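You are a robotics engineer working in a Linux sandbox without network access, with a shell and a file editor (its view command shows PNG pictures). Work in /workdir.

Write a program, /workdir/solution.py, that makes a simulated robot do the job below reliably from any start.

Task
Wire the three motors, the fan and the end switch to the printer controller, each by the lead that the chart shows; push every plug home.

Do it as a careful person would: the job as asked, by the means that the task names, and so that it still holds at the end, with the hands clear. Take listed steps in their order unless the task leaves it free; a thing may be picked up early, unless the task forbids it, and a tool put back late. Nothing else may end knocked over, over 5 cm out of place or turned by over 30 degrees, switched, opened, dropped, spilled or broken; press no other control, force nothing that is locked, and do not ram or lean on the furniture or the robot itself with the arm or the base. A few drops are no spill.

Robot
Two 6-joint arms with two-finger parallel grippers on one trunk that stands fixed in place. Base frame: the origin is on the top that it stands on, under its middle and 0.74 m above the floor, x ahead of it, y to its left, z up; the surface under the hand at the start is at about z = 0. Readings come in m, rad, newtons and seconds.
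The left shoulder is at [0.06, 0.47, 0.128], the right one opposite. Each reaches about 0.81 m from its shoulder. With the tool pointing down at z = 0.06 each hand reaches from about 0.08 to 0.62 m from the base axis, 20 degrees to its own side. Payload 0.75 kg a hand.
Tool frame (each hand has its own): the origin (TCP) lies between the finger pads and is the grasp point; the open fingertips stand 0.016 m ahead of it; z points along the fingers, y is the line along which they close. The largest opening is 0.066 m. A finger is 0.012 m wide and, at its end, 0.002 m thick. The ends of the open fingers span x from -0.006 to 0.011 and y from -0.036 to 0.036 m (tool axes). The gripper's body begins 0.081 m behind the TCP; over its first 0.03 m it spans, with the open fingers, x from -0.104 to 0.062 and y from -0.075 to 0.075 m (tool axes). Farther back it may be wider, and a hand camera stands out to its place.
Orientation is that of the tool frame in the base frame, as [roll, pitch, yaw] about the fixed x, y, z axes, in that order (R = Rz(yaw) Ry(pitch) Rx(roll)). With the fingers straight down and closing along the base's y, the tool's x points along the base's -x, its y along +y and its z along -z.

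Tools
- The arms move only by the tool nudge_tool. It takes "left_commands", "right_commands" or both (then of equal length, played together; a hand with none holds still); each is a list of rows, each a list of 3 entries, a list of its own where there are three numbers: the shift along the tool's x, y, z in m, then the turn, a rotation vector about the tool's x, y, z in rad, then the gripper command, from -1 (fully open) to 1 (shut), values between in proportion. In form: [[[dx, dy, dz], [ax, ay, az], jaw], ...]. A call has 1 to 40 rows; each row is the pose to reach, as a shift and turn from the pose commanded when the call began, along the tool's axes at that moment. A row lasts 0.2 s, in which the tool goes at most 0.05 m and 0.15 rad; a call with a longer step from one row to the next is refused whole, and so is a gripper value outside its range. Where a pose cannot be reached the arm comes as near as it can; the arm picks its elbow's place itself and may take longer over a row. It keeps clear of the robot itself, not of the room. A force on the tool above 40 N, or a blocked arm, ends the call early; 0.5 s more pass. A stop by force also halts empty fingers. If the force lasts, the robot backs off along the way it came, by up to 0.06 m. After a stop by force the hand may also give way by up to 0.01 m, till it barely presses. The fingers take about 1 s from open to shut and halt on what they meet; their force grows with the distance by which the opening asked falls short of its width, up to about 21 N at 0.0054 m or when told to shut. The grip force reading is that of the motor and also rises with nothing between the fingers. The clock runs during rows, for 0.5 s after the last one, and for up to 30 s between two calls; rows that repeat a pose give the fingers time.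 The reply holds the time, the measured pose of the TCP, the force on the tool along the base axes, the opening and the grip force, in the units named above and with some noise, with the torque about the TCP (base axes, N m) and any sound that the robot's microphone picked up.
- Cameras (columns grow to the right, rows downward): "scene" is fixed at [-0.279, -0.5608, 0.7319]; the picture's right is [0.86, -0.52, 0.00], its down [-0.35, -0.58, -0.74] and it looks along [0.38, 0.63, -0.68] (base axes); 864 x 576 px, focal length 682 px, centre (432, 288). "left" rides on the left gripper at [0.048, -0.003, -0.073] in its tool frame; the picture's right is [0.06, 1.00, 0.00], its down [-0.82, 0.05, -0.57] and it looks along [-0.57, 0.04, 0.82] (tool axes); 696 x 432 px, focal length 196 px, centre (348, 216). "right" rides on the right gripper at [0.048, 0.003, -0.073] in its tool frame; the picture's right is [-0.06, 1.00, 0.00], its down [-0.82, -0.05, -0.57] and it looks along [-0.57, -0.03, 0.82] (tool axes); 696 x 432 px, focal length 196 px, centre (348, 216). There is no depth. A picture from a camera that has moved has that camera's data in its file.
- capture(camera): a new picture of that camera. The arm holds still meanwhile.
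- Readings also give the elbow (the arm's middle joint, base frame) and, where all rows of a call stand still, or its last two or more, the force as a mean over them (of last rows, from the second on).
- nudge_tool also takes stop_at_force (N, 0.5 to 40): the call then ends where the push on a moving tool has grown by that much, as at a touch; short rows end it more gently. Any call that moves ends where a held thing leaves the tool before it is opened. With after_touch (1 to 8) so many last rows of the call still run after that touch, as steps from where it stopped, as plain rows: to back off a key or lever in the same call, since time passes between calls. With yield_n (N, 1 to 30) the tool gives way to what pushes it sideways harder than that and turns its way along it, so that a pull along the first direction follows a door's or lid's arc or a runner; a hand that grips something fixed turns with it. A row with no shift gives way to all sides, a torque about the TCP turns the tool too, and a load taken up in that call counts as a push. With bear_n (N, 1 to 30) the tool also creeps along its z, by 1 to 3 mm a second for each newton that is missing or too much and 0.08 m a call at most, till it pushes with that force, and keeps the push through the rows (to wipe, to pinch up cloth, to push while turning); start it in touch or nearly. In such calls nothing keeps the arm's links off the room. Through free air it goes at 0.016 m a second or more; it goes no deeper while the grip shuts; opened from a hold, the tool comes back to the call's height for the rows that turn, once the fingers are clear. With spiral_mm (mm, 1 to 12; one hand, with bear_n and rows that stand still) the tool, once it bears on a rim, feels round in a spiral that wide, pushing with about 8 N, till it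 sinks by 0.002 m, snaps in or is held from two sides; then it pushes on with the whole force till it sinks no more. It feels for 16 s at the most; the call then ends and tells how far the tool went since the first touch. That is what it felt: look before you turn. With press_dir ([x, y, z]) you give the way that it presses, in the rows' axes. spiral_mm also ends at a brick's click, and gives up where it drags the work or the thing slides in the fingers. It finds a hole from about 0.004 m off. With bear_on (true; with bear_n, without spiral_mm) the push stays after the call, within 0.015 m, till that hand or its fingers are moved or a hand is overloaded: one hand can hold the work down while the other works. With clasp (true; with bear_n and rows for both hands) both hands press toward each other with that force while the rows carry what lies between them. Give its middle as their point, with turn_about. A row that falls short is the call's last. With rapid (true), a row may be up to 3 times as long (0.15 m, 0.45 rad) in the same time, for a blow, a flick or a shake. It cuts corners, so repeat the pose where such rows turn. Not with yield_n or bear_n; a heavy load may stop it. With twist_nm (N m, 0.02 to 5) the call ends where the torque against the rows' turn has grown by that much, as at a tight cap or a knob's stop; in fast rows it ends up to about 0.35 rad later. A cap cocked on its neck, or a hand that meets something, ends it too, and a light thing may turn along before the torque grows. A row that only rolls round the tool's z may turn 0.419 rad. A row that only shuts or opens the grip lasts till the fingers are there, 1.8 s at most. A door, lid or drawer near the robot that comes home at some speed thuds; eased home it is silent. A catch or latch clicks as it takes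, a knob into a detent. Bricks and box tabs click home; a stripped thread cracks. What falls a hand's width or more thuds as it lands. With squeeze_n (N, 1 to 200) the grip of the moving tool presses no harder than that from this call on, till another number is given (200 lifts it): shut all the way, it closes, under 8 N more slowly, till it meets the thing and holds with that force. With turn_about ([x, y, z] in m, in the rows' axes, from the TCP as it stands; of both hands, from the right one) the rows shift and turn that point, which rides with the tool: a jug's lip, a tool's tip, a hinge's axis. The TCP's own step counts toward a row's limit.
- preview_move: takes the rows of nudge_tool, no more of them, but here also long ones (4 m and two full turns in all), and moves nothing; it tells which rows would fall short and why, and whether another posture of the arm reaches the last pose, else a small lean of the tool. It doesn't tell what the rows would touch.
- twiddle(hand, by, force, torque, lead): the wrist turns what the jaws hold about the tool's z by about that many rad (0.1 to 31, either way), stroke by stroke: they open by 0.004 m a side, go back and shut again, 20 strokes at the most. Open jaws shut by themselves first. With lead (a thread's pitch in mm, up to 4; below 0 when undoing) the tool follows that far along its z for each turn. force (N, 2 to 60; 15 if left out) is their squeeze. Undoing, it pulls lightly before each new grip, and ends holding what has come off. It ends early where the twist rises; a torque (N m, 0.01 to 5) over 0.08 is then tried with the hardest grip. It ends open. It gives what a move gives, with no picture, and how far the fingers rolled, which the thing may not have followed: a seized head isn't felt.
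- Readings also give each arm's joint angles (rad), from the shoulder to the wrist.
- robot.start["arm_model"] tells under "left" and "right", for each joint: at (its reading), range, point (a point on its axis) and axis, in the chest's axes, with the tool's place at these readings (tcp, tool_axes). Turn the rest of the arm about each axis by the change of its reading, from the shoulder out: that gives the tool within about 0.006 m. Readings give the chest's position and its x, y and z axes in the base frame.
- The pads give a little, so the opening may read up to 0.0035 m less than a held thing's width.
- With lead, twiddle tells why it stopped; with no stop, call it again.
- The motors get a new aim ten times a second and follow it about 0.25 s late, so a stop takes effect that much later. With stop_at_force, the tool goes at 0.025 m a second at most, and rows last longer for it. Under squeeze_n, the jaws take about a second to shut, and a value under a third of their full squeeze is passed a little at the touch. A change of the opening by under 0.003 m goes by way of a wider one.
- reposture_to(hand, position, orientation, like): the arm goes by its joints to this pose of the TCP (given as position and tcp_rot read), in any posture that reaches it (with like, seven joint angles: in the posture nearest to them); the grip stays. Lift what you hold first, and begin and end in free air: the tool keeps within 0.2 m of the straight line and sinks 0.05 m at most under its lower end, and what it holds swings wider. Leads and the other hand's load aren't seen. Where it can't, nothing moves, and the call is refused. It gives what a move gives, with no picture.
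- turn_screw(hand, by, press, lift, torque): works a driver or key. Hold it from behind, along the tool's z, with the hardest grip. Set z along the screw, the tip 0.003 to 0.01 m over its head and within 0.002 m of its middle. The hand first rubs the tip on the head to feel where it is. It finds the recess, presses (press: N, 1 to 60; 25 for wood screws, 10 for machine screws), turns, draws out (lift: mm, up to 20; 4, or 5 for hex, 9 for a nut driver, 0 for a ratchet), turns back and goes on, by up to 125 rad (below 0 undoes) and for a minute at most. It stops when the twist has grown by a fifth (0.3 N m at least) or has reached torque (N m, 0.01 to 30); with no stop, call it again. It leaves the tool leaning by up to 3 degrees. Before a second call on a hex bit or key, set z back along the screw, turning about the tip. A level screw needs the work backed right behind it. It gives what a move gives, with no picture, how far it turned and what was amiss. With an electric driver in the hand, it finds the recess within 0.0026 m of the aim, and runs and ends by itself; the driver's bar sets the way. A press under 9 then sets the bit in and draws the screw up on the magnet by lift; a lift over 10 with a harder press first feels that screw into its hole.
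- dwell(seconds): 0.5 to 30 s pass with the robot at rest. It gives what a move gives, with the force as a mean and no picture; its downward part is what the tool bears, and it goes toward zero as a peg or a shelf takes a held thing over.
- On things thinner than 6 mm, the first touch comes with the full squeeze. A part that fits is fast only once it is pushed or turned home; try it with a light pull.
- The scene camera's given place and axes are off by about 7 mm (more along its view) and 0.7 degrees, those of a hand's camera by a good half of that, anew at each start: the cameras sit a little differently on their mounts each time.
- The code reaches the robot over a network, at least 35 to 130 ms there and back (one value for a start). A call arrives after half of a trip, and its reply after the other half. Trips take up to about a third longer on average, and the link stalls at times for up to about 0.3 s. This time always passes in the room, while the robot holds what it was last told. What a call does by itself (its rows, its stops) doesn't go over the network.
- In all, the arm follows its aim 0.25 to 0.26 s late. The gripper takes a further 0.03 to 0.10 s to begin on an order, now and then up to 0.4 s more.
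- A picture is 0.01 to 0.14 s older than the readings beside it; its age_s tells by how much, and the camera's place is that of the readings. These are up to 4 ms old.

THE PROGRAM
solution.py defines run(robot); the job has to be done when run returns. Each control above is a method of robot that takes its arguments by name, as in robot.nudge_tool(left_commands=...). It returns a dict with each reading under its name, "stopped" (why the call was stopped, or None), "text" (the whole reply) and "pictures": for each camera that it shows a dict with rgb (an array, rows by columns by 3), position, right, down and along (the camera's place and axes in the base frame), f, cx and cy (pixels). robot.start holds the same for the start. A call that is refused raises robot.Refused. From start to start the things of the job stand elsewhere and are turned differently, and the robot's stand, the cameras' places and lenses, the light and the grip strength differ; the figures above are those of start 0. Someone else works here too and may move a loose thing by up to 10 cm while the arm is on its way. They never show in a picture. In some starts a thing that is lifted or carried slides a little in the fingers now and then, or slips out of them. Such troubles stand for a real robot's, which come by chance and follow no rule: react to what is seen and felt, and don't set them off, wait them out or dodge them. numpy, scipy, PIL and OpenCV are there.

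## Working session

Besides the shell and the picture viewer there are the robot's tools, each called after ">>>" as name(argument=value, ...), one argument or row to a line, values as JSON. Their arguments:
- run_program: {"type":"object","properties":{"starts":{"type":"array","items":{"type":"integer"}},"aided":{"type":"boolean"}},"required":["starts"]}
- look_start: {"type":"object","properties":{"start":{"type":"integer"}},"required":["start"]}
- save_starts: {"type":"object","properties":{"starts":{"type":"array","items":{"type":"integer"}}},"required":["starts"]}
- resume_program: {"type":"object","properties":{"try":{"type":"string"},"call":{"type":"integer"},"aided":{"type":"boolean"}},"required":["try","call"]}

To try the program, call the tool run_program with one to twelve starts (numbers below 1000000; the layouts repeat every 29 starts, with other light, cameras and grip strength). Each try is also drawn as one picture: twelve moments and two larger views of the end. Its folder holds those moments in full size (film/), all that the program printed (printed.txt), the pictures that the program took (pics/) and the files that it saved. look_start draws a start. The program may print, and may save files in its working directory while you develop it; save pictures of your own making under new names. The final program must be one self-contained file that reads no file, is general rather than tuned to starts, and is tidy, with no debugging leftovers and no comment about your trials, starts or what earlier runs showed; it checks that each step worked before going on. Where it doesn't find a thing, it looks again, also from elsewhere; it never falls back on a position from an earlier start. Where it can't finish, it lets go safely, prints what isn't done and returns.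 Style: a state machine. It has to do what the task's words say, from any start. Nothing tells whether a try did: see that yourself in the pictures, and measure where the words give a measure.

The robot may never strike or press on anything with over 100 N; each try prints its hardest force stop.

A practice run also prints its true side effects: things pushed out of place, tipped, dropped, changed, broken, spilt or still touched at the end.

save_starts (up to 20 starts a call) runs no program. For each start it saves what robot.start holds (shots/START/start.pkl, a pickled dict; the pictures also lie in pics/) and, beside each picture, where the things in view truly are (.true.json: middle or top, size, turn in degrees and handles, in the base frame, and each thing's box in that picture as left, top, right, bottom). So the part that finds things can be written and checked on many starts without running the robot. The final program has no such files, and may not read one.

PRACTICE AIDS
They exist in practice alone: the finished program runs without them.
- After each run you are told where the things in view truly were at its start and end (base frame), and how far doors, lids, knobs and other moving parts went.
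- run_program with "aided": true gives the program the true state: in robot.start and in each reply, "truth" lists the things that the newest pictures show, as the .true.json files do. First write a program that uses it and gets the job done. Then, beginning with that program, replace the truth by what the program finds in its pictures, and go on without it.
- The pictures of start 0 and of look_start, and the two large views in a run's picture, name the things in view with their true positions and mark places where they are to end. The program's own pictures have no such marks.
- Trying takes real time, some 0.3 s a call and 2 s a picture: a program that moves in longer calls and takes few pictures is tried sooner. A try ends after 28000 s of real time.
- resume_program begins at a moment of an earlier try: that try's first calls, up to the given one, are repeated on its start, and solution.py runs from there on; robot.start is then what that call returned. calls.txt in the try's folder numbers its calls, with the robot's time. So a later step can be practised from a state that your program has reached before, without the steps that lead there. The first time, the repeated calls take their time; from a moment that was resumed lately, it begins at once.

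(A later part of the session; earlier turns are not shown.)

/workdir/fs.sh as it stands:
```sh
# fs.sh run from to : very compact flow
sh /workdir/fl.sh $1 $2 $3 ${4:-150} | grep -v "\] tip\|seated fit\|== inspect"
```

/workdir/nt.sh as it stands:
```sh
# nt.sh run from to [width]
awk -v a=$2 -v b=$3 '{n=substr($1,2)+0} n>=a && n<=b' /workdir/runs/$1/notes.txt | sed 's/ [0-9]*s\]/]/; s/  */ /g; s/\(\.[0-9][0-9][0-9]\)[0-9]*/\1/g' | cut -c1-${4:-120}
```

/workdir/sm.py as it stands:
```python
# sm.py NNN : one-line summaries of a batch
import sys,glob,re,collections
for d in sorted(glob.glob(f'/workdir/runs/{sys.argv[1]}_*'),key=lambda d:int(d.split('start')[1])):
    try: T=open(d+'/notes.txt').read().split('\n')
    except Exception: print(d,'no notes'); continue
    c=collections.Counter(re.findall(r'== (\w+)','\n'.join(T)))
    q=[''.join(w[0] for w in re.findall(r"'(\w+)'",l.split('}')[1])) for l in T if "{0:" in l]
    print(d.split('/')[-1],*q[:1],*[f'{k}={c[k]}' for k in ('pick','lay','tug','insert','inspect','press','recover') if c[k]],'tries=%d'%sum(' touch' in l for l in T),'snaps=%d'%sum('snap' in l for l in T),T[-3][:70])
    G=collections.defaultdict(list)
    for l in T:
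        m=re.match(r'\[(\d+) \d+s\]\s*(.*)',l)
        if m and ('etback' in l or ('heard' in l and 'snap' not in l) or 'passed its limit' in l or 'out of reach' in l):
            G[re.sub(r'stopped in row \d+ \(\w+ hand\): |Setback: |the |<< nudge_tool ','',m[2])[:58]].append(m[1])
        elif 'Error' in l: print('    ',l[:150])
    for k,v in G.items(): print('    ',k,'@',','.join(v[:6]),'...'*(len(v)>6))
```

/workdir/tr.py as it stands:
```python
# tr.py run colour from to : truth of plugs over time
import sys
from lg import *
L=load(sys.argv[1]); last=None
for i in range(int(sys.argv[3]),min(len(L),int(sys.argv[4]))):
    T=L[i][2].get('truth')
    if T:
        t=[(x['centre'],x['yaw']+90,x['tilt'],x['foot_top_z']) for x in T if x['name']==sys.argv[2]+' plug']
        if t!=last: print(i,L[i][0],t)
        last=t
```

>>> run_program(
  starts=[58,60,62,63,64,68,69,70,71,72,73,76],
  aided=true,
)

```text
start 58: the program ran to its end; ended at 1144 s after 960 calls; force stops 0; side effects: none; picture: runs/024_start58/film.png
truly, at the start (base frame, m): red lead middle [0.066, -0.079, 0.003]; red plug middle [0.176, -0.022, 0.006], turned -81.0 degrees; red plug middle [0.188, -0.101, 0.006], turned -81.0 degrees; blue lead middle [0.076, 0.287, 0.003]; blue plug middle [0.177, 0.358, 0.006], turned -73.0 degrees; blue plug middle [0.201, 0.281, 0.006], turned -74.0 degrees; green lead middle [0.081, 0.214, 0.003]; green plug middle [0.195, 0.218, 0.006], turned -110.0 degrees; green plug middle [0.194, 0.152, 0.006], turned -104.0 degrees; yellow lead middle [0.011, -0.24, 0.003]; yellow plug middle [0.135, -0.242, 0.006], turned -110.0 degrees; yellow plug middle [0.107, -0.318, 0.006], turned -110.0 degrees; purple lead middle [0.116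, -0.01, 0.003]; purple plug middle [0.208, 0.069, 0.006], turned -69.0 degrees; purple plug middle [0.236, -0.006, 0.006], turned -69.0 degrees; wiring chart middle [0.508, -0.033, 0.133], turned -96.0 degrees
truly, at the end (base frame, m): red lead middle [0.219, 0.141, 0.015]; red plug middle [0.276, 0.27, 0.03], turned 90.0 degrees; red plug middle [0.277, 0.08, 0.03], turned -90.0 degrees; blue lead middle [0.187, 0.069, 0.019]; blue plug middle [0.277, 0.0, 0.03], turned -90.0 degrees; blue plug middle [0.277, 0.175, 0.03], turned -90.0 degrees; green lead middle [0.173, -0.05, 0.013]; green plug middle [0.277, 0.04, 0.03], turned -90.0 degrees; green plug middle [0.277, -0.175, 0.03], turned -90.0 degrees; yellow lead middle [0.166, -0.172, 0.012]; yellow plug middle [0.276, -0.08, 0.03], turned -89.0 degrees; yellow plug middle [0.276, -0.265, 0.029], turned -90.0 degrees; purple lead middle [0.229, -0.181, 0.011]; purple plug middle [0.277, -0.04, 0.03], turned 90.0 degrees; purple plug middle [0.276, -0.35, 0.03], turned 89.0 degrees; wiring chart middle [0.508, -0.033, 0.133], turned -96.0 degrees
[961 1144s] All five leads are plugged in.

start 60: the program ran to its end; ended at 1146 s after 929 calls; force stops 0; side effects: none; picture: runs/024_start60/film.png
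truly, at the start (base frame, m): red lead middle [0.017, -0.077, 0.003]; red plug middle [0.138, -0.101, 0.006], turned -120.0 degrees; red plug middle [0.098, -0.17, 0.006], turned -120.0 degrees; blue lead middle [0.124, 0.257, 0.003]; blue plug middle [0.239, 0.303, 0.006], turned -87.0 degrees; blue plug middle [0.243, 0.223, 0.006], turned -87.0 degrees; green lead middle [0.001, 0.125, 0.003]; green plug middle [0.124, 0.142, 0.006], turned -101.0 degrees; green plug middle [0.109, 0.064, 0.006], turned -101.0 degrees; yellow lead middle [0.013, -0.253, 0.003]; yellow plug middle [0.13, -0.213, 0.006], turned -90.0 degrees; yellow plug middle [0.131, -0.293, 0.006], turned -90.0 degrees; purple lead middle [0.094, -0.131, 0.007]; purple plug middle [0.202, -0.075, 0.006], turned -83.0 degrees; purple plug middle [0.212, -0.154, 0.006], turned -83.0 degrees; wiring chart middle [0.524, -0.057, 0.133], turned -89.0 degrees
truly, at the end (base frame, m): red lead middle [0.185, 0.136, 0.015]; red plug middle [0.276, 0.27, 0.029], turned -89.0 degrees; red plug middle [0.276, 0.08, 0.03], turned -90.0 degrees; blue lead middle [0.167, 0.1, 0.014]; blue plug middle [0.276, 0.175, 0.03], turned -90.0 degrees; blue plug middle [0.276, 0.0, 0.03], turned -90.0 degrees; green lead middle [0.171, -0.058, 0.013]; green plug middle [0.276, 0.04, 0.03], turned -90.0 degrees; green plug middle [0.276, -0.175, 0.03], turned -91.0 degrees; yellow lead middle [0.166, -0.175, 0.011]; yellow plug middle [0.277, -0.08, 0.03], turned -90.0 degrees; yellow plug middle [0.276, -0.265, 0.03], turned -90.0 degrees; purple lead middle [0.195, -0.198, 0.021]; purple plug middle [0.276, -0.04, 0.03], turned -90.0 degrees; purple plug middle [0.276, -0.349, 0.03], turned -91.0 degrees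; wiring chart middle [0.524, -0.057, 0.133], turned -89.0 degrees
[930 1146s] All five leads are plugged in.

start 62: the program ran to its end; ended at 721 s after 610 calls; force stops 0; side effects: none; picture: runs/024_start62/film.png
truly, at the start (base frame, m): red lead middle [0.067, -0.181, 0.003]; red plug middle [0.159, -0.097, 0.006], turned -67.0 degrees; red plug middle [0.191, -0.171, 0.006], turned -67.0 degrees; blue lead middle [0.194, 0.487, 0.003]; blue plug middle [0.312, 0.45, 0.006], turned -126.0 degrees; blue plug middle [0.266, 0.386, 0.006], turned -126.0 degrees; green lead middle [0.052, 0.134, 0.004]; green plug middle [0.147, 0.222, 0.006], turned -58.0 degrees; green plug middle [0.163, 0.156, 0.006], turned -55.0 degrees; yellow lead middle [0.104, -0.285, 0.003]; yellow plug middle [0.227, -0.267, 0.006], turned -100.0 degrees; yellow plug middle [0.213, -0.346, 0.006], turned -100.0 degrees; purple lead middle [0.092, 0.055, 0.003]; purple plug middle [0.207, 0.096, 0.006], turned -86.0 degrees; purple plug middle [0.211, 0.02, 0.006], turned -90.0 degrees; wiring chart middle [0.512, -0.016, 0.133], turned -90.0 degrees
truly, at the end (base frame, m): red lead middle [0.186, 0.187, 0.018]; red plug middle [0.277, 0.32, 0.03], turned -90.0 degrees; red plug middle [0.277, 0.13, 0.03], turned -90.0 degrees; blue lead middle [0.165, 0.136, 0.013]; blue plug middle [0.276, 0.225, 0.03], turned -90.0 degrees; blue plug middle [0.276, 0.05, 0.03], turned -90.0 degrees; green lead middle [0.171, -0.01, 0.013]; green plug middle [0.276, 0.09, 0.03], turned -90.0 degrees; green plug middle [0.276, -0.125, 0.03], turned -90.0 degrees; yellow lead middle [0.167, -0.123, 0.011]; yellow plug middle [0.276, -0.03, 0.03], turned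 -90.0 degrees; yellow plug middle [0.276, -0.215, 0.03], turned -90.0 degrees; purple lead middle [0.19, -0.145, 0.016]; purple plug middle [0.276, 0.01, 0.03], turned -90.0 degrees; purple plug middle [0.276, -0.3, 0.03], turned -91.0 degrees
[611 721s] All five leads are plugged in.

start 63: the program ran to its end; ended at 1079 s after 930 calls; force stops 0; side effects: none; picture: runs/024_start63/film.png
truly, at the start (base frame, m): red lead middle [0.141, -0.146, 0.003]; red plug middle [0.258, -0.104, 0.006], turned -89.0 degrees; red plug middle [0.259, -0.184, 0.006], turned -89.0 degrees; blue lead middle [0.059, 0.383, 0.003]; blue plug middle [0.182, 0.375, 0.006], turned -113.0 degrees; blue plug middle [0.151, 0.301, 0.006], turned -113.0 degrees; green lead middle [0.127, 0.239, 0.003]; green plug middle [0.233, 0.315, 0.006], turned -84.0 degrees; green plug middle [0.241, 0.236, 0.006], turned -84.0 degrees; yellow lead middle [0.033, -0.237, 0.003]; yellow plug middle [0.156, -0.231, 0.006], turned -106.0 degrees; yellow plug middle [0.134, -0.308, 0.006], turned -106.0 degrees; purple lead middle [0.048, 0.019, 0.003]; purple plug middle [0.165, 0.062, 0.006], turned -88.0 degrees; purple plug middle [0.167, -0.018, 0.006], turned -88.0 degrees; wiring chart middle [0.509, 0.068, 0.133], turned -94.0 degrees
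truly, at the end (base frame, m): red lead middle [0.177, 0.196, 0.014]; red plug middle [0.277, 0.32, 0.03], turned -90.0 degrees; red plug middle [0.277, 0.13, 0.03], turned -90.0 degrees; blue lead middle [0.165, 0.136, 0.014]; blue plug middle [0.276, 0.225, 0.03], turned -90.0 degrees; blue plug middle [0.277, 0.05, 0.03], turned -90.0 degrees; green lead middle [0.179, 0.009, 0.014]; green plug middle [0.276, 0.09, 0.03], turned -90.0 degrees; green plug middle [0.276, -0.125, 0.03], turned -90.0 degrees; yellow lead middle [0.166, -0.121, 0.011]; yellow plug middle [0.276, -0.03, 0.029], turned -90.0 degrees; yellow plug middle [0.276, -0.215, 0.029], turned -90.0 degrees; purple lead middle [0.192, -0.145, 0.012]; purple plug middle [0.276, 0.01, 0.029], turned -90.0 degrees; purple plug middle [0.276, -0.3, 0.03], turned -91.0 degrees; wiring chart middle [0.509, 0.068, 0.133], turned -94.0 degrees
[931 1079s] All five leads are plugged in.

start 64: the program ran to its end; ended at 765 s after 625 calls; force stops 0; side effects: none; picture: runs/024_start64/film.png
truly, at the start (base frame, m): red lead middle [0.047, -0.208, 0.003]; red plug middle [0.139, -0.124, 0.006], turned -69.0 degrees; red plug middle [0.17, -0.198, 0.006], turned -68.0 degrees; blue lead middle [0.062, 0.266, 0.003]; blue plug middle [0.132, 0.368, 0.006], turned -53.0 degrees; blue plug middle [0.18, 0.304, 0.006], turned -53.0 degrees; green lead middle [0.065, 0.1, 0.003]; green plug middle [0.158, 0.181, 0.006], turned -67.0 degrees; green plug middle [0.189, 0.107, 0.006], turned -69.0 degrees; yellow lead middle [-0.024, -0.235, 0.002]; yellow plug middle [0.09, -0.182, 0.006], turned -81.0 degrees; yellow plug middle [0.097, -0.265, 0.006], turned -84.0 degrees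; purple lead middle [0.076, -0.003, 0.004]; purple plug middle [0.2, 0.003, 0.006], turned -105.0 degrees; purple plug middle [0.178, -0.073, 0.006], turned -104.0 degrees; wiring chart middle [0.517, -0.089, 0.133], turned -87.0 degrees
truly, at the end (base frame, m): red lead middle [0.181, 0.143, 0.014]; red plug middle [0.276, 0.27, 0.03], turned -90.0 degrees; red plug middle [0.276, 0.08, 0.03], turned -90.0 degrees; blue lead middle [0.165, 0.087, 0.014]; blue plug middle [0.276, 0.175, 0.03], turned -90.0 degrees; blue plug middle [0.277, 0.0, 0.03], turned -90.0 degrees; green lead middle [0.173, -0.053, 0.014]; green plug middle [0.276, 0.04, 0.03], turned -90.0 degrees; green plug middle [0.277, -0.175, 0.03], turned -90.0 degrees; yellow lead middle [0.167, -0.171, 0.011]; yellow plug middle [0.277, -0.08, 0.03], turned -90.0 degrees; yellow plug middle [0.277, -0.265, 0.03], turned -90.0 degrees; purple lead middle [0.19, -0.193, 0.017]; purple plug middle [0.276, -0.04, 0.03], turned -89.0 degrees; purple plug middle [0.276, -0.349, 0.031], turned -92.0 degrees; wiring chart middle [0.517, -0.089, 0.133], turned -87.0 degrees
[626 765s] All five leads are plugged in.

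start 68: the program ran to its end; ended at 3841 s after 2872 calls; force stops 0; side effects: none; picture: runs/024_start68/film.png
truly, at the start (base frame, m): red lead middle [0.115, -0.04, 0.003]; red plug middle [0.243, -0.014, 0.006], turned -109.0 degrees; red plug middle [0.217, -0.09, 0.006], turned -109.0 degrees; blue lead middle [0.072, 0.329, 0.003]; blue plug middle [0.196, 0.34, 0.006], turned -104.0 degrees; blue plug middle [0.176, 0.262, 0.006], turned -104.0 degrees; green lead middle [0.126, 0.161, 0.003]; green plug middle [0.25, 0.167, 0.006], turned -106.0 degrees; green plug middle [0.228, 0.09, 0.006], turned -106.0 degrees; yellow lead middle [0.095, -0.351, 0.003]; yellow plug middle [0.178, -0.259, 0.006], turned -61.0 degrees; yellow plug middle [0.217, -0.329, 0.006], turned -61.0 degrees; purple lead middle [0.048, -0.001, 0.003]; purple plug middle [0.172, 0.008, 0.006], turned -105.0 degrees; purple plug middle [0.152, -0.07, 0.006], turned -105.0 degrees; wiring chart middle [0.511, -0.107, 0.133], turned -88.0 degrees
truly, at the end (base frame, m): red lead middle [0.155, 0.155, 0.029]; red plug middle [0.191, 0.036, 0.02], turned -81.0 degrees; red plug middle [0.276, 0.27, 0.03], turned -90.0 degrees; blue lead middle [0.201, 0.07, 0.018]; blue plug middle [0.276, 0.001, 0.03], turned -91.0 degrees; blue plug middle [0.276, 0.175, 0.03], turned -90.0 degrees; green lead middle [0.174, -0.055, 0.018]; green plug middle [0.277, 0.04, 0.03], turned -90.0 degrees; green plug middle [0.276, -0.175, 0.029], turned -91.0 degrees; yellow lead middle [0.208, -0.154, 0.023]; yellow plug middle [0.276, -0.08, 0.03], turned 90.0 degrees; yellow plug middle [0.276, -0.265, 0.029], turned -90.0 degrees; purple lead middle [0.223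, -0.193, 0.028]; purple plug middle [0.276, -0.04, 0.029], turned -90.0 degrees; purple plug middle [0.276, -0.349, 0.03], turned 85.0 degrees; wiring chart middle [0.511, -0.107, 0.133], turned -88.0 degrees
[2873 3841s] Not plugged in: X port

start 69: the program ran to its end; ended at 788 s after 695 calls; force stops 0; side effects: none; picture: runs/024_start69/film.png
truly, at the start (base frame, m): red lead middle [0.128, -0.148, 0.003]; red plug middle [0.252, -0.148, 0.006], turned -109.0 degrees; red plug middle [0.226, -0.224, 0.006], turned -109.0 degrees; blue lead middle [0.106, 0.21, 0.003]; blue plug middle [0.228, 0.228, 0.006], turned -101.0 degrees; blue plug middle [0.213, 0.149, 0.006], turned -101.0 degrees; green lead middle [0.01, 0.089, 0.004]; green plug middle [0.119, 0.147, 0.006], turned -79.0 degrees; green plug middle [0.132, 0.071, 0.006], turned -81.0 degrees; yellow lead middle [0.097, -0.351, 0.003]; yellow plug middle [0.167, -0.249, 0.006], turned -53.0 degrees; yellow plug middle [0.215, -0.313, 0.006], turned -53.0 degrees; purple lead middle [0.112, 0.014, 0.003]; purple plug middle [0.234, 0.035, 0.006], turned -100.0 degrees; purple plug middle [0.222, -0.045, 0.006], turned -98.0 degrees; wiring chart middle [0.507, 0.072, 0.133], turned -86.0 degrees
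truly, at the end (base frame, m): red lead middle [0.167, 0.175, 0.013]; red plug middle [0.276, 0.27, 0.03], turned -90.0 degrees; red plug middle [0.276, 0.08, 0.03], turned -90.0 degrees; blue lead middle [0.165, 0.087, 0.014]; blue plug middle [0.276, 0.175, 0.03], turned -90.0 degrees; blue plug middle [0.277, 0.0, 0.03], turned -90.0 degrees; green lead middle [0.17, -0.069, 0.013]; green plug middle [0.276, 0.04, 0.03], turned -90.0 degrees; green plug middle [0.276, -0.175, 0.03], turned -90.0 degrees; yellow lead middle [0.166, -0.174, 0.011]; yellow plug middle [0.276, -0.08, 0.03], turned -90.0 degrees; yellow plug middle [0.276, -0.265, 0.029], turned -91.0 degrees; purple lead middle [0.19, -0.193, 0.017]; purple plug middle [0.276, -0.04, 0.03], turned -89.0 degrees; purple plug middle [0.276, -0.35, 0.03], turned -91.0 degrees; wiring chart middle [0.507, 0.072, 0.133], turned -86.0 degrees
[696 788s] All five leads are plugged in.

start 70: the program ran to its end; ended at 799 s after 684 calls; force stops 0; side effects: none; picture: runs/024_start70/film.png
truly, at the start (base frame, m): red lead middle [0.096, -0.14, 0.003]; red plug middle [0.211, -0.095, 0.006], turned -88.0 degrees; red plug middle [0.214, -0.175, 0.006], turned -88.0 degrees; blue lead middle [-0.035, 0.192, 0.002]; blue plug middle [0.073, 0.252, 0.006], turned -80.0 degrees; blue plug middle [0.087, 0.173, 0.006], turned -80.0 degrees; green lead middle [-0.003, 0.066, 0.003]; green plug middle [0.119, 0.085, 0.006], turned -100.0 degrees; green plug middle [0.105, 0.006, 0.006], turned -100.0 degrees; yellow lead middle [0.121, -0.292, 0.003]; yellow plug middle [0.243, -0.268, 0.006], turned -98.0 degrees; yellow plug middle [0.232, -0.347, 0.006], turned -98.0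 degrees; purple lead middle [0.099, 0.017, 0.003]; purple plug middle [0.221, 0.041, 0.006], turned -98.0 degrees; purple plug middle [0.21, -0.038, 0.006], turned -98.0 degrees; wiring chart middle [0.498, -0.018, 0.133], turned -88.0 degrees
truly, at the end (base frame, m): red lead middle [0.167, 0.176, 0.013]; red plug middle [0.277, 0.27, 0.03], turned -90.0 degrees; red plug middle [0.277, 0.08, 0.03], turned -90.0 degrees; blue lead middle [0.165, 0.09, 0.015]; blue plug middle [0.277, 0.175, 0.03], turned -90.0 degrees; blue plug middle [0.276, 0.0, 0.03], turned -90.0 degrees; green lead middle [0.17, -0.066, 0.013]; green plug middle [0.277, 0.04, 0.03], turned -90.0 degrees; green plug middle [0.276, -0.175, 0.029], turned -90.0 degrees; yellow lead middle [0.167, -0.176, 0.012]; yellow plug middle [0.276, -0.08, 0.03], turned -90.0 degrees; yellow plug middle [0.276, -0.265, 0.03], turned -90.0 degrees; purple lead middle [0.188, -0.189, 0.017]; purple plug middle [0.276, -0.04, 0.03], turned -90.0 degrees; purple plug middle [0.276, -0.348, 0.03], turned -97.0 degrees; wiring chart middle [0.498, -0.018, 0.133], turned -88.0 degrees
[685 798s] All five leads are plugged in.

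start 71: the program ran to its end; ended at 742 s after 666 calls; force stops 0; side effects: none; picture: runs/024_start71/film.png
truly, at the start (base frame, m): red lead middle [0.107, -0.136, 0.003]; red plug middle [0.216, -0.075, 0.006], turned -77.0 degrees; red plug middle [0.227, -0.148, 0.006], turned -81.0 degrees; blue lead middle [0.003, 0.25, 0.003]; blue plug middle [0.126, 0.234, 0.006], turned -116.0 degrees; blue plug middle [0.091, 0.162, 0.006], turned -116.0 degrees; green lead middle [0.128, 0.095, 0.003]; green plug middle [0.237, 0.128, 0.006], turned -95.0 degrees; green plug middle [0.23, 0.049, 0.006], turned -95.0 degrees; yellow lead middle [0.105, -0.338, 0.003]; yellow plug middle [0.188, -0.246, 0.006], turned -61.0 degrees; yellow plug middle [0.227, -0.316, 0.006], turned -61.0 degrees; purple lead middle [0.076, -0.024, 0.003]; purple plug middle [0.176, 0.065, 0.006], turned -64.0 degrees; purple plug middle [0.19, -0.016, 0.006], turned -61.0 degrees; wiring chart middle [0.516, 0.018, 0.133], turned -86.0 degrees
truly, at the end (base frame, m): red lead middle [0.167, 0.173, 0.014]; red plug middle [0.276, 0.27, 0.03], turned -90.0 degrees; red plug middle [0.276, 0.08, 0.03], turned -90.0 degrees; blue lead middle [0.165, 0.085, 0.015]; blue plug middle [0.276, 0.175, 0.03], turned -90.0 degrees; blue plug middle [0.277, 0.0, 0.03], turned -90.0 degrees; green lead middle [0.175, -0.072, 0.014]; green plug middle [0.276, 0.04, 0.03], turned -90.0 degrees; green plug middle [0.276, -0.175, 0.029], turned -90.0 degrees; yellow lead middle [0.166, -0.174, 0.012]; yellow plug middle [0.276, -0.08, 0.03], turned -90.0 degrees; yellow plug middle [0.277, -0.265, 0.03], turned -90.0 degrees; purple lead middle [0.189, -0.191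, 0.018]; purple plug middle [0.276, -0.04, 0.03], turned -90.0 degrees; purple plug middle [0.276, -0.348, 0.03], turned -95.0 degrees
[667 742s] All five leads are plugged in.

start 72: the program ran to its end; ended at 675 s after 611 calls; force stops 0; side effects: none; picture: runs/024_start72/film.png
truly, at the start (base frame, m): red lead middle [0.014, -0.096, 0.003]; red plug middle [0.134, -0.064, 0.006], turned -93.0 degrees; blue lead middle [0.007, 0.24, 0.004]; blue plug middle [0.089, 0.333, 0.006], turned -59.0 degrees; blue plug middle [0.129, 0.264, 0.006], turned -61.0 degrees; green lead middle [0.025, 0.203, 0.003]; green plug middle [0.148, 0.181, 0.006], turned -121.0 degrees; green plug middle [0.107, 0.111, 0.006], turned -115.0 degrees; yellow lead middle [0.116, -0.196, 0.003]; yellow plug middle [0.233, -0.152, 0.006], turned -89.0 degrees; yellow plug middle [0.234, -0.232, 0.006], turned -89.0 degrees; purple lead middle [0.098, -0.065, 0.003]; purple plug middle [0.187, 0.021, 0.006], turned -65.0 degrees; purple plug middle [0.221, -0.051, 0.006], turned -65.0 degrees; wiring chart middle [0.498, 0.056, 0.133], turned -89.0 degrees
truly, at the end (base frame, m): red lead middle [0.182, 0.142, 0.014]; red plug middle [0.276, 0.27, 0.03], turned -90.0 degrees; red plug middle [0.276, 0.08, 0.03], turned -90.0 degrees; blue lead middle [0.165, 0.085, 0.013]; blue plug middle [0.276, 0.175, 0.029], turned -90.0 degrees; blue plug middle [0.276, 0.0, 0.03], turned -90.0 degrees; green lead middle [0.172, -0.056, 0.013]; green plug middle [0.276, 0.04, 0.03], turned -90.0 degrees; green plug middle [0.277, -0.175, 0.03], turned -90.0 degrees; yellow lead middle [0.167, -0.173, 0.012]; yellow plug middle [0.276, -0.08, 0.03],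 turned -90.0 degrees; yellow plug middle [0.276, -0.265, 0.03], turned -90.0 degrees; purple lead middle [0.189, -0.196, 0.018]; purple plug middle [0.276, -0.041, 0.03], turned -88.0 degrees; purple plug middle [0.276, -0.35, 0.031], turned -91.0 degrees; wiring chart middle [0.498, 0.056, 0.133], turned -89.0 degrees
[612 675s] All five leads are plugged in.

start 73: the program ran to its end; ended at 744 s after 696 calls; force stops 0; side effects: none; picture: runs/024_start73/film.png
truly, at the start (base frame, m): red lead middle [0.126, 0.006, 0.003]; red plug middle [0.25, 0.003, 0.006], turned -110.0 degrees; red plug middle [0.222, -0.072, 0.006], turned -110.0 degrees; blue lead middle [0.118, 0.349, 0.003]; blue plug middle [0.241, 0.332, 0.006], turned -117.0 degrees; blue plug middle [0.205, 0.261, 0.006], turned -117.0 degrees; green lead middle [0.07, 0.157, 0.003]; green plug middle [0.194, 0.157, 0.006], turned -109.0 degrees; green plug middle [0.169, 0.082, 0.006], turned -109.0 degrees; yellow lead middle [0.056, -0.367, 0.003]; yellow plug middle [0.16, -0.299, 0.006], turned -75.0 degrees; yellow plug middle [0.18, -0.376, 0.006], turned -75.0 degrees; purple lead middle [0.047, 0.006, 0.004]; purple plug middle [0.171, 0.006, 0.006], turned -109.0 degrees; purple plug middle [0.146, -0.07, 0.006], turned -109.0 degrees; wiring chart middle [0.523, -0.019, 0.133], turned -89.0 degrees
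truly, at the end (base frame, m): red lead middle [0.167, 0.175, 0.013]; red plug middle [0.276, 0.27, 0.029], turned -90.0 degrees; red plug middle [0.277, 0.08, 0.03], turned -90.0 degrees; blue lead middle [0.165, 0.088, 0.015]; blue plug middle [0.276, 0.175, 0.03], turned -90.0 degrees; blue plug middle [0.277, 0.0, 0.03], turned -90.0 degrees; green lead middle [0.17, -0.067, 0.014]; green plug middle [0.276, 0.04, 0.03], turned -90.0 degrees; green plug middle [0.277, -0.175, 0.03], turned -90.0 degrees; yellow lead middle [0.167, -0.173, 0.012]; yellow plug middle [0.276, -0.08, 0.03], turned -90.0 degrees; yellow plug middle [0.277, -0.265, 0.03], turned -90.0 degrees; purple lead middle [0.19, -0.195, 0.018]; purple plug middle [0.277, -0.04, 0.03], turned -90.0 degrees; purple plug middle [0.276, -0.35, 0.03], turned -91.0 degrees
[697 744s] All five leads are plugged in.

start 76: the program ran to its end; ended at 673 s after 599 calls; force stops 0; side effects: none; picture: runs/024_start76/film.png
truly, at the start (base frame, m): red lead middle [0.037, -0.061, 0.004]; red plug middle [0.141, 0.004, 0.006], turned -81.0 degrees; red plug middle [0.162, -0.08, 0.006], turned -79.0 degrees; blue lead middle [0.125, 0.363, 0.003]; blue plug middle [0.249, 0.359, 0.006], turned -111.0 degrees; blue plug middle [0.22, 0.284, 0.006], turned -111.0 degrees; green lead middle [0.093, 0.133, 0.003]; green plug middle [0.19, 0.21, 0.006], turned -71.0 degrees; green plug middle [0.217, 0.134, 0.006], turned -71.0 degrees; yellow lead middle [0.009, -0.209, 0.003]; yellow plug middle [0.098, -0.294, 0.006], turned -115.0 degrees; purple lead middle [0.129, 0.01, 0.003]; purple plug middle [0.237, 0.071, 0.006], turned -79.0 degrees; purple plug middle [0.252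, -0.007, 0.006], turned -79.0 degrees; wiring chart middle [0.493, -0.033, 0.133], turned -90.0 degrees
truly, at the end (base frame, m): red lead middle [0.189, 0.136, 0.014]; red plug middle [0.276, 0.27, 0.029], turned -90.0 degrees; red plug middle [0.276, 0.08, 0.03], turned -90.0 degrees; blue lead middle [0.165, 0.088, 0.014]; blue plug middle [0.276, 0.175, 0.03], turned -90.0 degrees; blue plug middle [0.277, 0.0, 0.03], turned -90.0 degrees; green lead middle [0.17, -0.063, 0.014]; green plug middle [0.277, 0.04, 0.03], turned -90.0 degrees; green plug middle [0.277, -0.175, 0.03], turned -90.0 degrees; yellow lead middle [0.166, -0.171, 0.013]; yellow plug middle [0.277, -0.08, 0.03], turned -90.0 degrees; yellow plug middle [0.276, -0.265, 0.03], turned -90.0 degrees; purple lead middle [0.191, -0.193, 0.013]; purple plug middle [0.276, -0.04, 0.03], turned -90.0 degrees; purple plug middle [0.275, -0.35, 0.03], turned -89.0 degrees; wiring chart middle [0.493, -0.033, 0.133], turned -90.0 degrees
[600 673s] All five leads are plugged in.
```

```bash
cd /workdir; python sm.py 024 | cut -c1-170 | head -90; grep -h "SPOILT\|== press" runs/024_*/notes.txt | cut -c1-70 | head -70
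```

```text
024_start58 rpygbrygbp pick=20 lay=8 tug=1 insert=12 inspect=23 press=2 tries=12 snaps=12 [961 1144s] All five leads are plugged in.
     ['heard: pop, pop'] @ 268 
024_start60 rypgbrygbp pick=19 lay=5 tug=1 insert=12 inspect=39 press=3 recover=4 tries=12 snaps=12 [930 1146s] All five leads are plugged in.
     ['heard: pop'] @ 535,724 
     fingers didn't close on plug alone @ 586,601,720 
     other hand didn't get plug by its sides @ 694 
024_start62 rypgbrygbp pick=13 lay=3 tug=1 insert=10 inspect=20 press=2 tries=10 snaps=10 [611 721s] All five leads are plugged in.
024_start63 rpygbrygbp pick=15 lay=6 tug=6 insert=10 inspect=20 press=3 recover=5 tries=10 snaps=10 [931 1079s] All five leads are plugged in.
     fingers didn't close on cable @ 397,428,496,531,615 
024_start64 rypgbrygbp pick=13 lay=3 insert=11 inspect=20 press=2 tries=10 snaps=10 [626 765s] All five leads are plugged in.
024_start68 ypgrbrygbp pick=61 lay=30 tug=32 insert=18 inspect=62 press=6 recover=14 tries=18 snaps=18 [2873 3841s] Not plugged in: X port
     ["left hand out of reach, approached as far as arm can: ro @ 563 
     left hand was stopped: out of reach @ 563 
     ['heard: pop'] @ 639,814,1589,1662 
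     fingers didn't close on cable @ 815,2091,2122,2149,2207,2439 ...
     ['heard: pop, pop, pop'] @ 1019 
     ['heard: pop, pop'] @ 1020 
     fingers didn't close on plug alone @ 1210,1226,1662 
024_start69 rypgbrygbp pick=15 lay=5 tug=1 insert=10 inspect=20 press=2 tries=10 snaps=10 [696 788s] All five leads are plugged in.
024_start70 rypgbrygbp pick=14 lay=3 tug=1 insert=10 inspect=20 press=2 recover=1 tries=10 snaps=10 [685 798s] All five leads are plugged in.
     fingers didn't close on plug alone @ 345 
024_start71 rypgbrygbp pick=13 lay=4 tug=2 insert=10 inspect=20 press=2 recover=1 tries=10 snaps=10 [667 742s] All five leads are plugged in.
     fingers didn't close on cable @ 303 
024_start72 rpygbrygbp pick=12 lay=2 insert=10 inspect=20 press=2 tries=10 snaps=10 [612 675s] All five leads are plugged in.
024_start73 ypgrbrygbp pick=13 lay=4 tug=2 insert=10 inspect=20 press=3 tries=10 snaps=10 [697 744s] All five leads are plugged in.
024_start76 rpygbrygbp pick=12 lay=2 insert=10 inspect=20 press=1 tries=10 snaps=10 [600 673s] All five leads are plugged in.
[837 1019s] SPOILT 3 16.0 [-3.8  9.3  3.4]
[852 1039s] SPOILT 7 16.0 [ 2.1  5.5 -0.5]
[887 1068s] == press ['red'] 0 left
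[905 1090s] == press ['green'] 3 left
[472 588s] SPOILT 2 -16.0 [-1.4 -2.7  0.6]
[485 604s] SPOILT 5 16.0 [-4.5 17.7  0.6]
[520 636s] == press ['purple'] 9 right
[856 1067s] == press ['purple'] 5 right
[876 1094s] == press ['red'] 2 left
[489 593s] SPOILT 0 -16.0 [-2.3 -2.2  4.8]
[502 610s] SPOILT 5 16.0 [-3.7 11.   1.3]
[537 642s] == press ['purple'] 9 right
[555 666s] == press ['purple'] 5 right
[789 933s] SPOILT 6 -16.0 [ -2.5 -10.2  -0.3]
[804 952s] SPOILT 0 -16.0 [-0.9 -2.4  1.4]
[839 981s] == press ['purple'] 9 right
[857 1002s] == press ['yellow'] 6 right
[877 1027s] == press ['red'] 0 left
[502 629s] SPOILT 2 16.0 [-3.3  8.6 -0.5]
[517 649s] SPOILT 7 -16.0 [-4.7 -7.1  4.9]
[552 682s] == press ['red'] 0 left
[570 706s] == press ['red'] 2 left
[1689 2191s] == press ['yellow'] 8 right
[1707 2211s] == press ['yellow'] 8 right
[2705 3662s] SPOILT 6 -16.0 [-0.3 -5.5 -0.1]
[2720 3683s] SPOILT 0 -16.0 [ 2.2 -4.4  0.5]
[2758 3716s] == press ['purple'] 9 right
[2778 3740s] == press ['red'] 0 left
[2798 3765s] == press ['yellow'] 6 right
[2816 3787s] == press ['green'] 3 right
[574 661s] SPOILT 6 16.0 [0.9 5.9 1.3]
[587 677s] SPOILT 9 -16.0 [-10.3  -5.2   9.5]
[622 708s] == press ['red'] 0 left
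[642 734s] == press ['yellow'] 6 right
[565 673s] SPOILT 4 -16.0 [ 0.  -8.4  2.8]
[578 688s] SPOILT 3 -16.0 [ 0.3 -7.1  0.1]
[613 719s] == press ['purple'] 9 right
[631 744s] == press ['green'] 3 right
[546 623s] SPOILT 3 16.0 [-4.2 10.5  0.3]
[559 638s] SPOILT 0 16.0 [-6.6  5.6 -1.3]
[594 666s] == press ['purple'] 9 right
[611 690s] == press ['green'] 3 right
[490 554s] SPOILT 9 16.0 [ 6.5  4.7 -7.5]
[503 571s] SPOILT 3 -16.0 [ -3.7 -13.    0.4]
[538 602s] == press ['red'] 0 left
[556 624s] == press ['green'] 3 left
[553 604s] SPOILT 1 16.0 [-1.   6.2  2. ]
[568 623s] SPOILT 7 -16.0 [-6.7 -9.4  5.5]
[603 651s] == press ['red'] 0 left
[623 674s] == press ['green'] 7 right
[643 697s] == press ['blue'] 1 left
[496 574s] SPOILT 4 16.0 [-3.3 11.3  0.7]
[511 593s] SPOILT 9 16.0 [ 2.7  1.8 -1.1]
[546 622s] == press ['red'] 0 left
```

View /workdir/runs/024_start68/film.png

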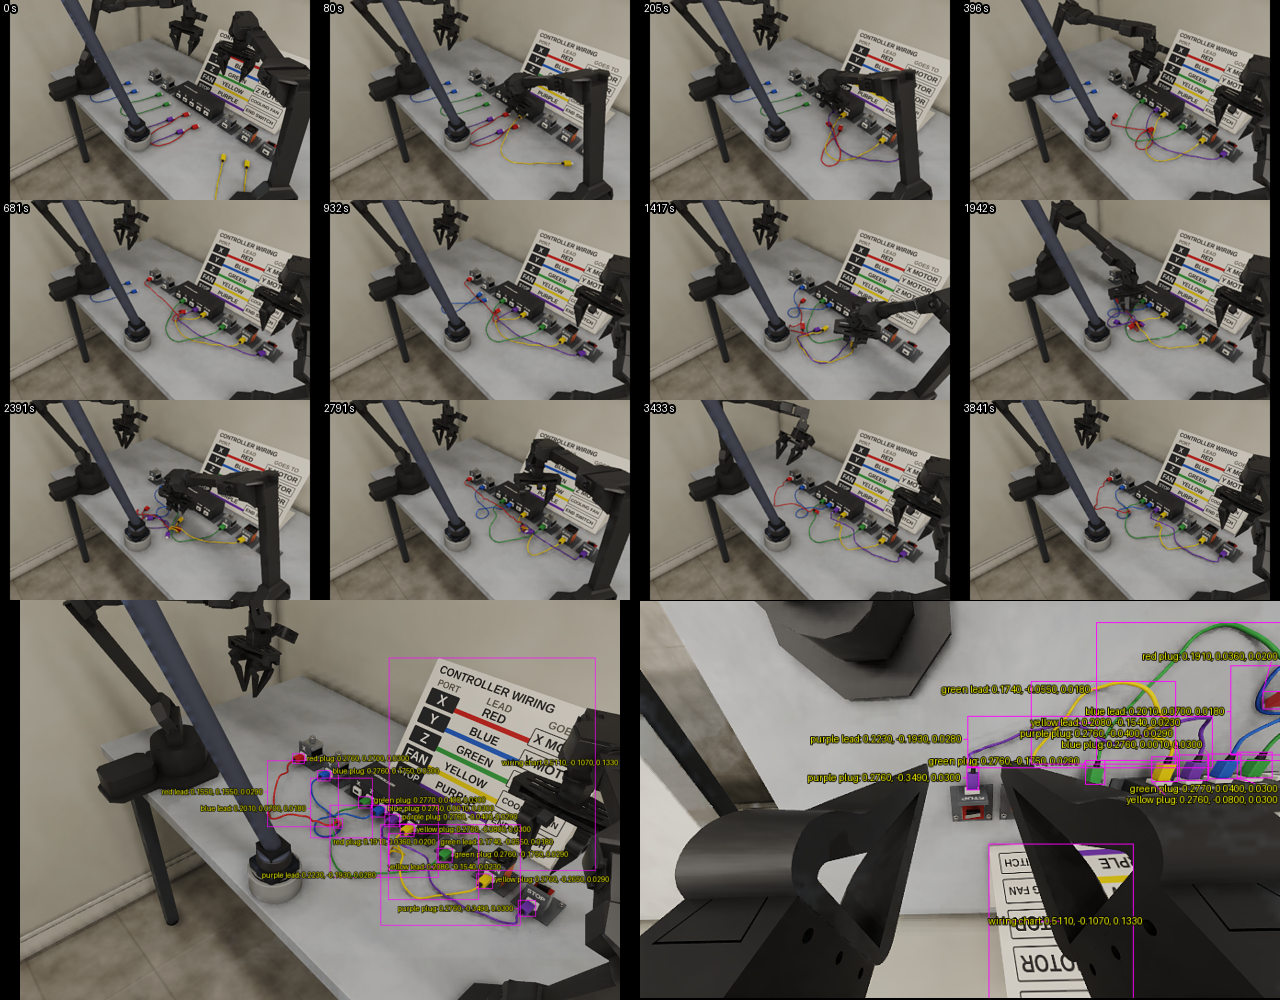

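```bash
cd /workdir && cat fl.sh; grep -m1 "lies\|Fence\|{0:" runs/024_start68/notes.txt | cut -c1-500; sh fs.sh 024_start68 30 660 130 | head -120
```

```text
# fl.sh run from to : compact flow
sh /workdir/nt.sh $1 $2 $3 200 | grep -v ' push\| aim\| touch\|socket \[\|== choose\|== pick\|== carry\|== release\|== recover\|] at \|] down\|carried\|as was asked\|snap\|== lay' | sed 's/\[\x27[a-z]*\x27\]//; s/ 0\.999//' | cut -c1-${4:-135}
[46 54s] {0: 'red', 1: 'blue', 2: 'red', 3: 'green', 4: 'blue', 5: 'purple', 6: 'yellow', 7: 'green', 8: 'yellow', 9: 'purple'} ['yellow', 'purple', 'green', 'red', 'blue'] {'red': -0.008000000000000007, 'yellow': -0.343, 'green': 0.17399999999999993, 'blue': 0.348, 'purple': 0.016000000000000014} {}
[35] == read_chart [None] None right
[38] == plan [None] None right
[46] {0: 'red', 1: 'blue', 2: 'red', 3: 'green', 4: 'blue', 5: 'purple', 6: 'yellow', 7: 'green', 8: 'yellow', 9: 'purple'} ['yell
[46] plugs yellow [<yellow 0.180 -0.261 z5.8 yaw30 s0.84>, <yellow 0.219 -0.331 z5.9 yaw29 s0.83>] ['bo bo no ', 'bo bo no ']
[51] near <yellow 0.181 -0.260 z6.6 yaw29 s0.85> bo bo no 
[52] spot body facing 29 right
[56] width 0.015 [-0.6 -0.4 4.2]
[57] held [ 2.93 0.553 12.595] [-0.154 2.38 29.216] -0.284
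[62] == insert  6 right
[65] held [ 2.556 0.487 12.8 ] [-0.097 -0.522 0.619] -0.289
[81] plugs yellow [<yellow 0.224 -0.329 z6.3 yaw-43 s0.87>] ['bo bo no ']
[84] near <yellow 0.224 -0.329 z6.9 yaw-44 s0.82> bo bo no 
[85] spot body facing -44 right
[89] width 0.015 [ 0.1 -0.6 3.8]
[90] held [ 3.698 0.379 11.727] [ 0.254 2.163 -45.55 ] 0.973 -0.315
[95] == insert  8 right
[98] held [ 3.569 0.376 11.959] [ 0.227 -0.069 0.546] -0.319
[114] plugs purple [<purple 0.175 0.007 z5.8 yaw-14 s0.84>, <purple 0.155 -0.070 z5.8 yaw-15 s0.79>] ['bo^ bo noX ', 'bo^ bo noX '
[117] near <purple 0.156 -0.071 z5.8 yaw-15 s0.76> bo^ bo noX 
[118] spot body facing -15 right
[122] width 0.015 [-0.7 -4. 1.7]
[123] held [ 3.541 0.512 15.142] [ 0.964 3.478 -13.713] 0.976 -0.300
[128] == insert  9 right
[131] held [ 3.339 0.503 15.149] [-0.357 1.102 -0.919] -0.300
[149] plugs purple [<purple 0.172 -0.004 z6.3 yaw71 s0.84>] ['bo bo no ']
[152] near <purple 0.172 -0.004 z5.9 yaw71 s0.81> bo bo no 
[153] spot body facing 71 right
[157] width 0.015 [0.4 0.4 5.5]
[158] held [ 3.35 0.57 12.958] [-1.812 2.548 71.02 ] 0.991 -0.271
[163] == insert  5 right
[166] held [ 3.208 0.468 13.08 ] [-0.184 -0.453 0.749] -0.273
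[184] plugs green [<green 0.254 0.166 z5.9 yaw-16 s0.85>, <green 0.231 0.088 z5.9 yaw-16 s0.84>] ['bo bo no ', 'bo bo no ']
[187] near <green 0.232 0.089 z6.0 yaw-16 s0.79> bo bo no 
[188] spot body facing -16 left
[192] width 0.014 [ 0.4 -0.4 7. ]
[193] held [ 2.419 0.847 13.573] [ 0.006 2.436 -17.012] 0.990 -0.280
[196] lay at [ 0.172 -0.04 0.006] 0.0 
[207] plugs green [<green 0.254 0.163 z5.7 yaw17 s0.81>, <green 0.177 -0.040 z6.2 yaw-35 s0.83>] ['bo bo no ', 'bo bo no ']
[212] near <green 0.178 -0.039 z6.4 yaw-35 s0.79> bo bo no 
[213] spot body facing -35 right
[217] width 0.014 [-0.3 -0.7 4.6]
[218] held [ 3.015 0.408 13.169] [ 0.516 2.276 -35.001] 0.960 -0.306
[223] == insert  7 right
[226] held [ 2.75 0.412 13.13 ] [-0.128 1.108 -0.338] -0.307
[252] plugs green [<green 0.236 0.120 z5.8 yaw59 s0.79>] ['bo bo no ']
[255] near <green 0.236 0.120 z5.7 yaw59 s0.80> bo bo no 
[256] spot body facing 59 left
[260] width 0.015 [ 0.3 -3.2 8.2]
[261] held [ 2.683 1.069 13.378] [-0.859 1.232 59.22 ] -0.291
[266] == insert  3 left
[269] held [ 3.396 0.773 12.4 ] [-0.265 1.631 0.235] 0.955 -0.290
[299] plugs red [<red 0.209 -0.066 z6.2 yaw75 s0.53 COV>, <red 0.231 -0.111 z5.7 yaw30 s0.83>] ['boX boX noX ', 'bo bo noX ']
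[299] == tug  0 right
[307] width 0.003 [-0.2 -1.1 5. ]
[310] lay at [0.172 0.048 0.006] 0.0 
[329] plugs red [<red 0.137 0.058 z6.2 yaw24 s0.81 R7>, <red 0.194 -0.094 z6.3 yaw-14 s0.72 R-13>] ['bo^ bo no ', 'bo^ bo noX ']
[332] near <red 0.138 0.059 z10.0 yaw24 s0.85 R36> bo bo no 
[334] rolled 36.168 15
[334] spot body facing 24 left
[338] width 0.015 [ 2.2 -12.1 0.2]
[339] held [ 3.801 1.273 16.398] [35.781 7.564 23.154] -0.259
[344] == insert  0 left
[347] held [ 3.952 1.185 16.471] [ 0.135 0.095 -0.084] 0.997 -0.259
[381] plugs red [<red 0.179 0.006 z6.0 yaw75 s0.41 COV R-7>] ['boX bo noX ']
[384] near <red 0.181 0.008 z8.6 yaw74 s0.52 COV R-90> boX^ bo noX 
[387] near <red 0.181 0.008 z9.5 yaw76 s0.59 COV R-88> boX^ bo noX 
[388] spot boot facing 76 left
[392] width 0.005 [ 0.2 -0.7 6.1]
[395] lay at [0.156 0.048 0.006] 0.0 
[406] plugs red [<red 0.167 0.021 z5.2 yaw-12 s0.71 R9>] ['bo^ bo noX ']
[409] near <red 0.168 0.021 z8.7 yaw-12 s0.74 R85> bo^ bo noX 
[412] near <red 0.168 0.021 z8.5 yaw-12 s0.75 R86> bo bo noX 
[413] spot body facing -12 left
[417] width 0.010 [-0.4 2.4 3.2]
[421] lay at [0.18 0.055 0.006] 0.0 AWRY
[432] plugs red [<red 0.184 0.040 z5.6 yaw-23 s0.73>] ['bo bo noX ']
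[435] near <red 0.184 0.039 z8.7 yaw-23 s0.76 R88> bo bo no 
[440] near <red 0.185 0.039 z8.8 yaw-23 s0.85 R87> bo bo noX 
[446] near <red 0.184 0.039 z8.8 yaw-23 s0.76 R88> bo bo noX 
[447] spot body facing -23 left
[451] width 0.010 [-0.4 1.9 3.2]
[454] lay at [0.124 0.021 0.006] -10.0 AWRY
[465] plugs red [<red 0.143 0.012 z4.8 yaw-10 s0.71 R-12>] ['bo bo noX ']
[468] near <red 0.145 0.011 z8.4 yaw-13 s0.70 R83> bo^ bo noX 
[471] near <red 0.145 0.011 z8.6 yaw-12 s0.75 R84> bo bo noX 
[472] spot body facing -12 left
[476] width 0.011 [0. 5.5 1.4]
[479] lay at [0.18 0.046 0.006] 0.0 AWRY
[490] plugs red [<red 0.178 0.032 z5.4 yaw-29 s0.85>] ['bo bo noX ']
[493] near <red 0.185 0.029 z5.0 yaw-27 s0.64> bo bo noX 
[494] spot body facing -27 left
[498] width 0.010 [ 1.1 -2.6 2.5]
[501] lay at [ 0.252 -0.002 0.006] 0.0 AWRY
[517] plugs red [<red 0.246 0.002 z7.4 yaw-23 s0.75 R-10>] ['bo bo no ']
[522] near <red 0.243 0.002 z11.7 yaw-16 s0.23 R54> bo^ bo no 
[527] near <red 0.245 0.001 z11.9 yaw-20 s0.81 R50> bo bo no 
[532] near <red 0.254 0.003 z4.9 yaw-76 s0.28> bo boX no 
[535] plugs red [<red 0.248 -0.003 z5.3 yaw-10 s0.61 R-16>] ['bo bo no ']
[540] near <red 0.255 0.003 z4.2 yaw-81 s0.35> boX boX no 
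[545] plugs red [<red 0.248 -0.003 z5.4 yaw-7 s0.58 R-16>] ['bo bo no ']
[550] near <red 0.252 0.003 z7.1 yaw-76 s0.35 R24> bo boX no 
[550] plugs blue [<blue 0.200 0.340 z5.5 yaw-14 s0.82>, <blue 0.180 0.262 z5.6 yaw-13 s0.82>] ['bo bo no ', 'bo bo no ']
[555] near <blue 0.200 0.339 z6.5 yaw-13 s0.80> bo bo no 
[556] spot body facing -13 left
[560] width 0.014 [ 0.7 -0.9 3.2]
[561] held [ 2.483 0.894 13.501] [ 0.145 2.025 -13.663] 0.962 -0.339
[563] << nudge_tool ["left hand out of reach, approached as far as the arm can: row 3 (row 3: the arm would meet the robot's body;
[563] Setback: the left hand was stopped: out of reach
[565] lay at [0.18 0.144 0.006] 75.0 
[576] plugs blue [<blue 0.159 0.213 z5.7 yaw65 s0.84>, <blue 0.182 0.153 z6.2 yaw32 s0.86>] ['bo bo no ', 'bo bo no ']
[579] near <blue 0.160 0.212 z5.6 yaw65 s0.81> bo bo no 
[580] spot body facing 65 left
[584] width 0.014 [-0.2 -2.3 5.5]
[585] held [ 3.176 1.23 13.688] [ 0.403 0.603 64.596] -0.343
[590] == insert  1 left
[593] held [ 3.273 1.076 13.86 ] [-0.394 0.875 0.84 ] -0.345
[613] plugs blue [<blue 0.243 0.129 z6.1 yaw-36 s0.58 COV>] ['boX^ boX no ']
[616] near <blue 0.243 0.127 z6.2 yaw-30 s0.45 COV> boX^ bo no 
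[620] nothing near
[629] plugs blue [<blue 0.242 0.129 z6.2 yaw-37 s0.57 COV>] ['boX^ boX no ']
```

```bash
cd /workdir && sh fs.sh 024_start68 2330 2700 130 | head -70; python tr.py 024_start68 red 2330 2700 | cut -c1-150 | awk 'NR%6==0' | head -20
```

```text
[2333] near <red 0.222 -0.047 z11.5 yaw-11 s0.84 R22> bo bo no 
[2337] near <red 0.229 -0.047 z4.5 yaw-38 s0.22> bo bo no 
[2358] plugs red [<red 0.224 -0.049 z6.2 yaw-176 s0.43>] ['bo bo no ']
[2364] near <red 0.222 -0.046 z11.3 yaw-11 s0.80 R22> bo bo no 
[2368] nothing near
[2387] plugs red [<red 0.226 -0.043 z5.7 yaw-39 s0.59>] ['bo bo no ']
[2387] == tug  2 right
[2392] plugs red [<red 0.226 -0.043 z5.7 yaw-39 s0.59>] ['bo^ bo no ']
[2392] == tug  2 left
[2400] width 0.001 [-0.5 1. 6.2]
[2404] lay at [0.252 0.077 0.006] -10.0 
[2431] plugs red [<red 0.227 0.024 z6.2 yaw-24 s0.23 COV>] ['boX boX noX ']
[2431] == tug  2 left
[2439] width 0.0 [ 1.2 -3.1 9.2]
[2439] Setback: the fingers didn't close on the cable
[2448] plugs purple [<purple 0.173 -0.092 z6.0 yaw29 s0.82>] ['bo bo no ']
[2451] near <purple 0.173 -0.093 z6.0 yaw28 s0.80> bo bo no 
[2452] spot boot facing 28 right
[2456] width 0.004 [1.2 1.3 3.3]
[2459] lay at [ 0.1 -0.139 0.006] 75.0 
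[2470] plugs purple [<purple 0.105 -0.145 z5.5 yaw48 s0.83>] ['bo bo no ']
[2473] near <purple 0.106 -0.145 z5.7 yaw48 s0.81> bo bo no 
[2474] spot body facing 48 right
[2478] width 0.015 [0.3 2.2 3.8]
[2479] held [ 1.928 0.423 13.334] [-0.87 1.467 48.39 ] -0.272
[2484] == insert  5 right
[2487] held [ 2.027 0.339 13.312] [-0.194 1.437 0.394] -0.271
[2517] plugs red [<red 0.223 0.005 z8.2 yaw57 s0.50 COV R-87>] ['boX^ bo noX ']
[2520] near <red 0.224 0.021 z9.8 yaw-64 s0.71 R-66> bo boX noX 
[2524] nothing near
[2543] plugs red [<red 0.223 0.005 z8.2 yaw57 s0.52 COV R-88>] ['boX^ bo noX ']
[2546] near <red 0.224 0.021 z10.3 yaw-72 s0.71 R-50> bo boX noX 
[2546] plugs red [<red 0.224 0.021 z10.3 yaw-72 s0.71 R-50>] ['bo boX noX ']
[2546] == tug  2 left
[2554] width 0.000 [1. 1.7 6.6]
[2554] Setback: the fingers didn't close on the cable
[2573] plugs red [<red 0.223 0.005 z8.0 yaw56 s0.49 COV R-86>] ['boX^ bo noX ']
[2576] near <red 0.224 0.021 z10.2 yaw-74 s0.76 R-50> bo boX noX 
[2576] plugs red [<red 0.224 0.021 z10.2 yaw-74 s0.76 R-50>] ['bo boX noX ']
[2576] == tug  2 left
[2585] width 0.0 [ 1.2 -1.8 8.3]
[2585] Setback: the fingers didn't close on the cable
[2608] plugs red [<red 0.222 0.023 z3.8 yaw-62 s0.37 COV>] ['boX^ boX noX ']
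[2608] == tug  2 left
[2616] width 0.000 [1.2 0.7 7.2]
[2616] Setback: the fingers didn't close on the cable
[2635] plugs red [<red 0.222 0.006 z8.0 yaw56 s0.42 COV R90>] ['boX^ bo noX ']
[2638] near <red 0.223 0.022 z9.3 yaw-68 s0.73 R-65> bo boX noX 
[2638] plugs red [<red 0.223 0.022 z9.3 yaw-68 s0.73 R-65>] ['bo boX noX ']
[2638] == tug  2 left
[2647] width 0.000 [ 0.8 -0.4 5.2]
[2647] Setback: the fingers didn't close on the cable
[2670] plugs red [<red 0.222 0.005 z8.0 yaw57 s0.42 COV R-90>] ['boX^ bo noX ']
[2673] near <red 0.223 0.022 z9.6 yaw-68 s0.73 R-65> bo boX noX 
[2673] plugs red [<red 0.223 0.022 z9.6 yaw-68 s0.73 R-65>] ['bo boX noX ']
[2673] == tug  2 left
[2682] width 0.000 [ 1.2 -1.2 10.4]
[2685] lay at [0.18 0.142 0.006] 0.0 
[2693] == check  2 left
2401 nudge_tool [([0.202, -0.005, 0.021], 19.0, 3, [0.0, 0.041]), ([0.276, 0.27, 0.03], 1.0, 90, [0.024, 0.036])]
2411 nudge_tool [([0.221, 0.024, 0.017], 5.0, 45, [-0.004, 0.038]), ([0.276, 0.27, 0.03], 0.0, 90, [0.024, 0.036])]
2459 preview_move [([0.218, 0.017, 0.018], 1.0, 40, [-0.003, 0.039]), ([0.276, 0.27, 0.03], 0.0, 90, [0.024, 0.036])]
2646 nudge_tool [([0.217, 0.018, 0.018], -4.0, 42, [-0.004, 0.039]), ([0.276, 0.27, 0.03], 0.0, 91, [0.024, 0.036])]
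2684 preview_move [([0.208, 0.056, 0.02], -19.0, 20, [-0.002, 0.042]), ([0.276, 0.271, 0.03], -1.0, 91, [0.024, 0.036])]
2692 nudge_tool [([0.19, 0.041, 0.02], 9.0, 37, [-0.001, 0.042]), ([0.276, 0.27, 0.03], 0.0, 91, [0.024, 0.036])]
```

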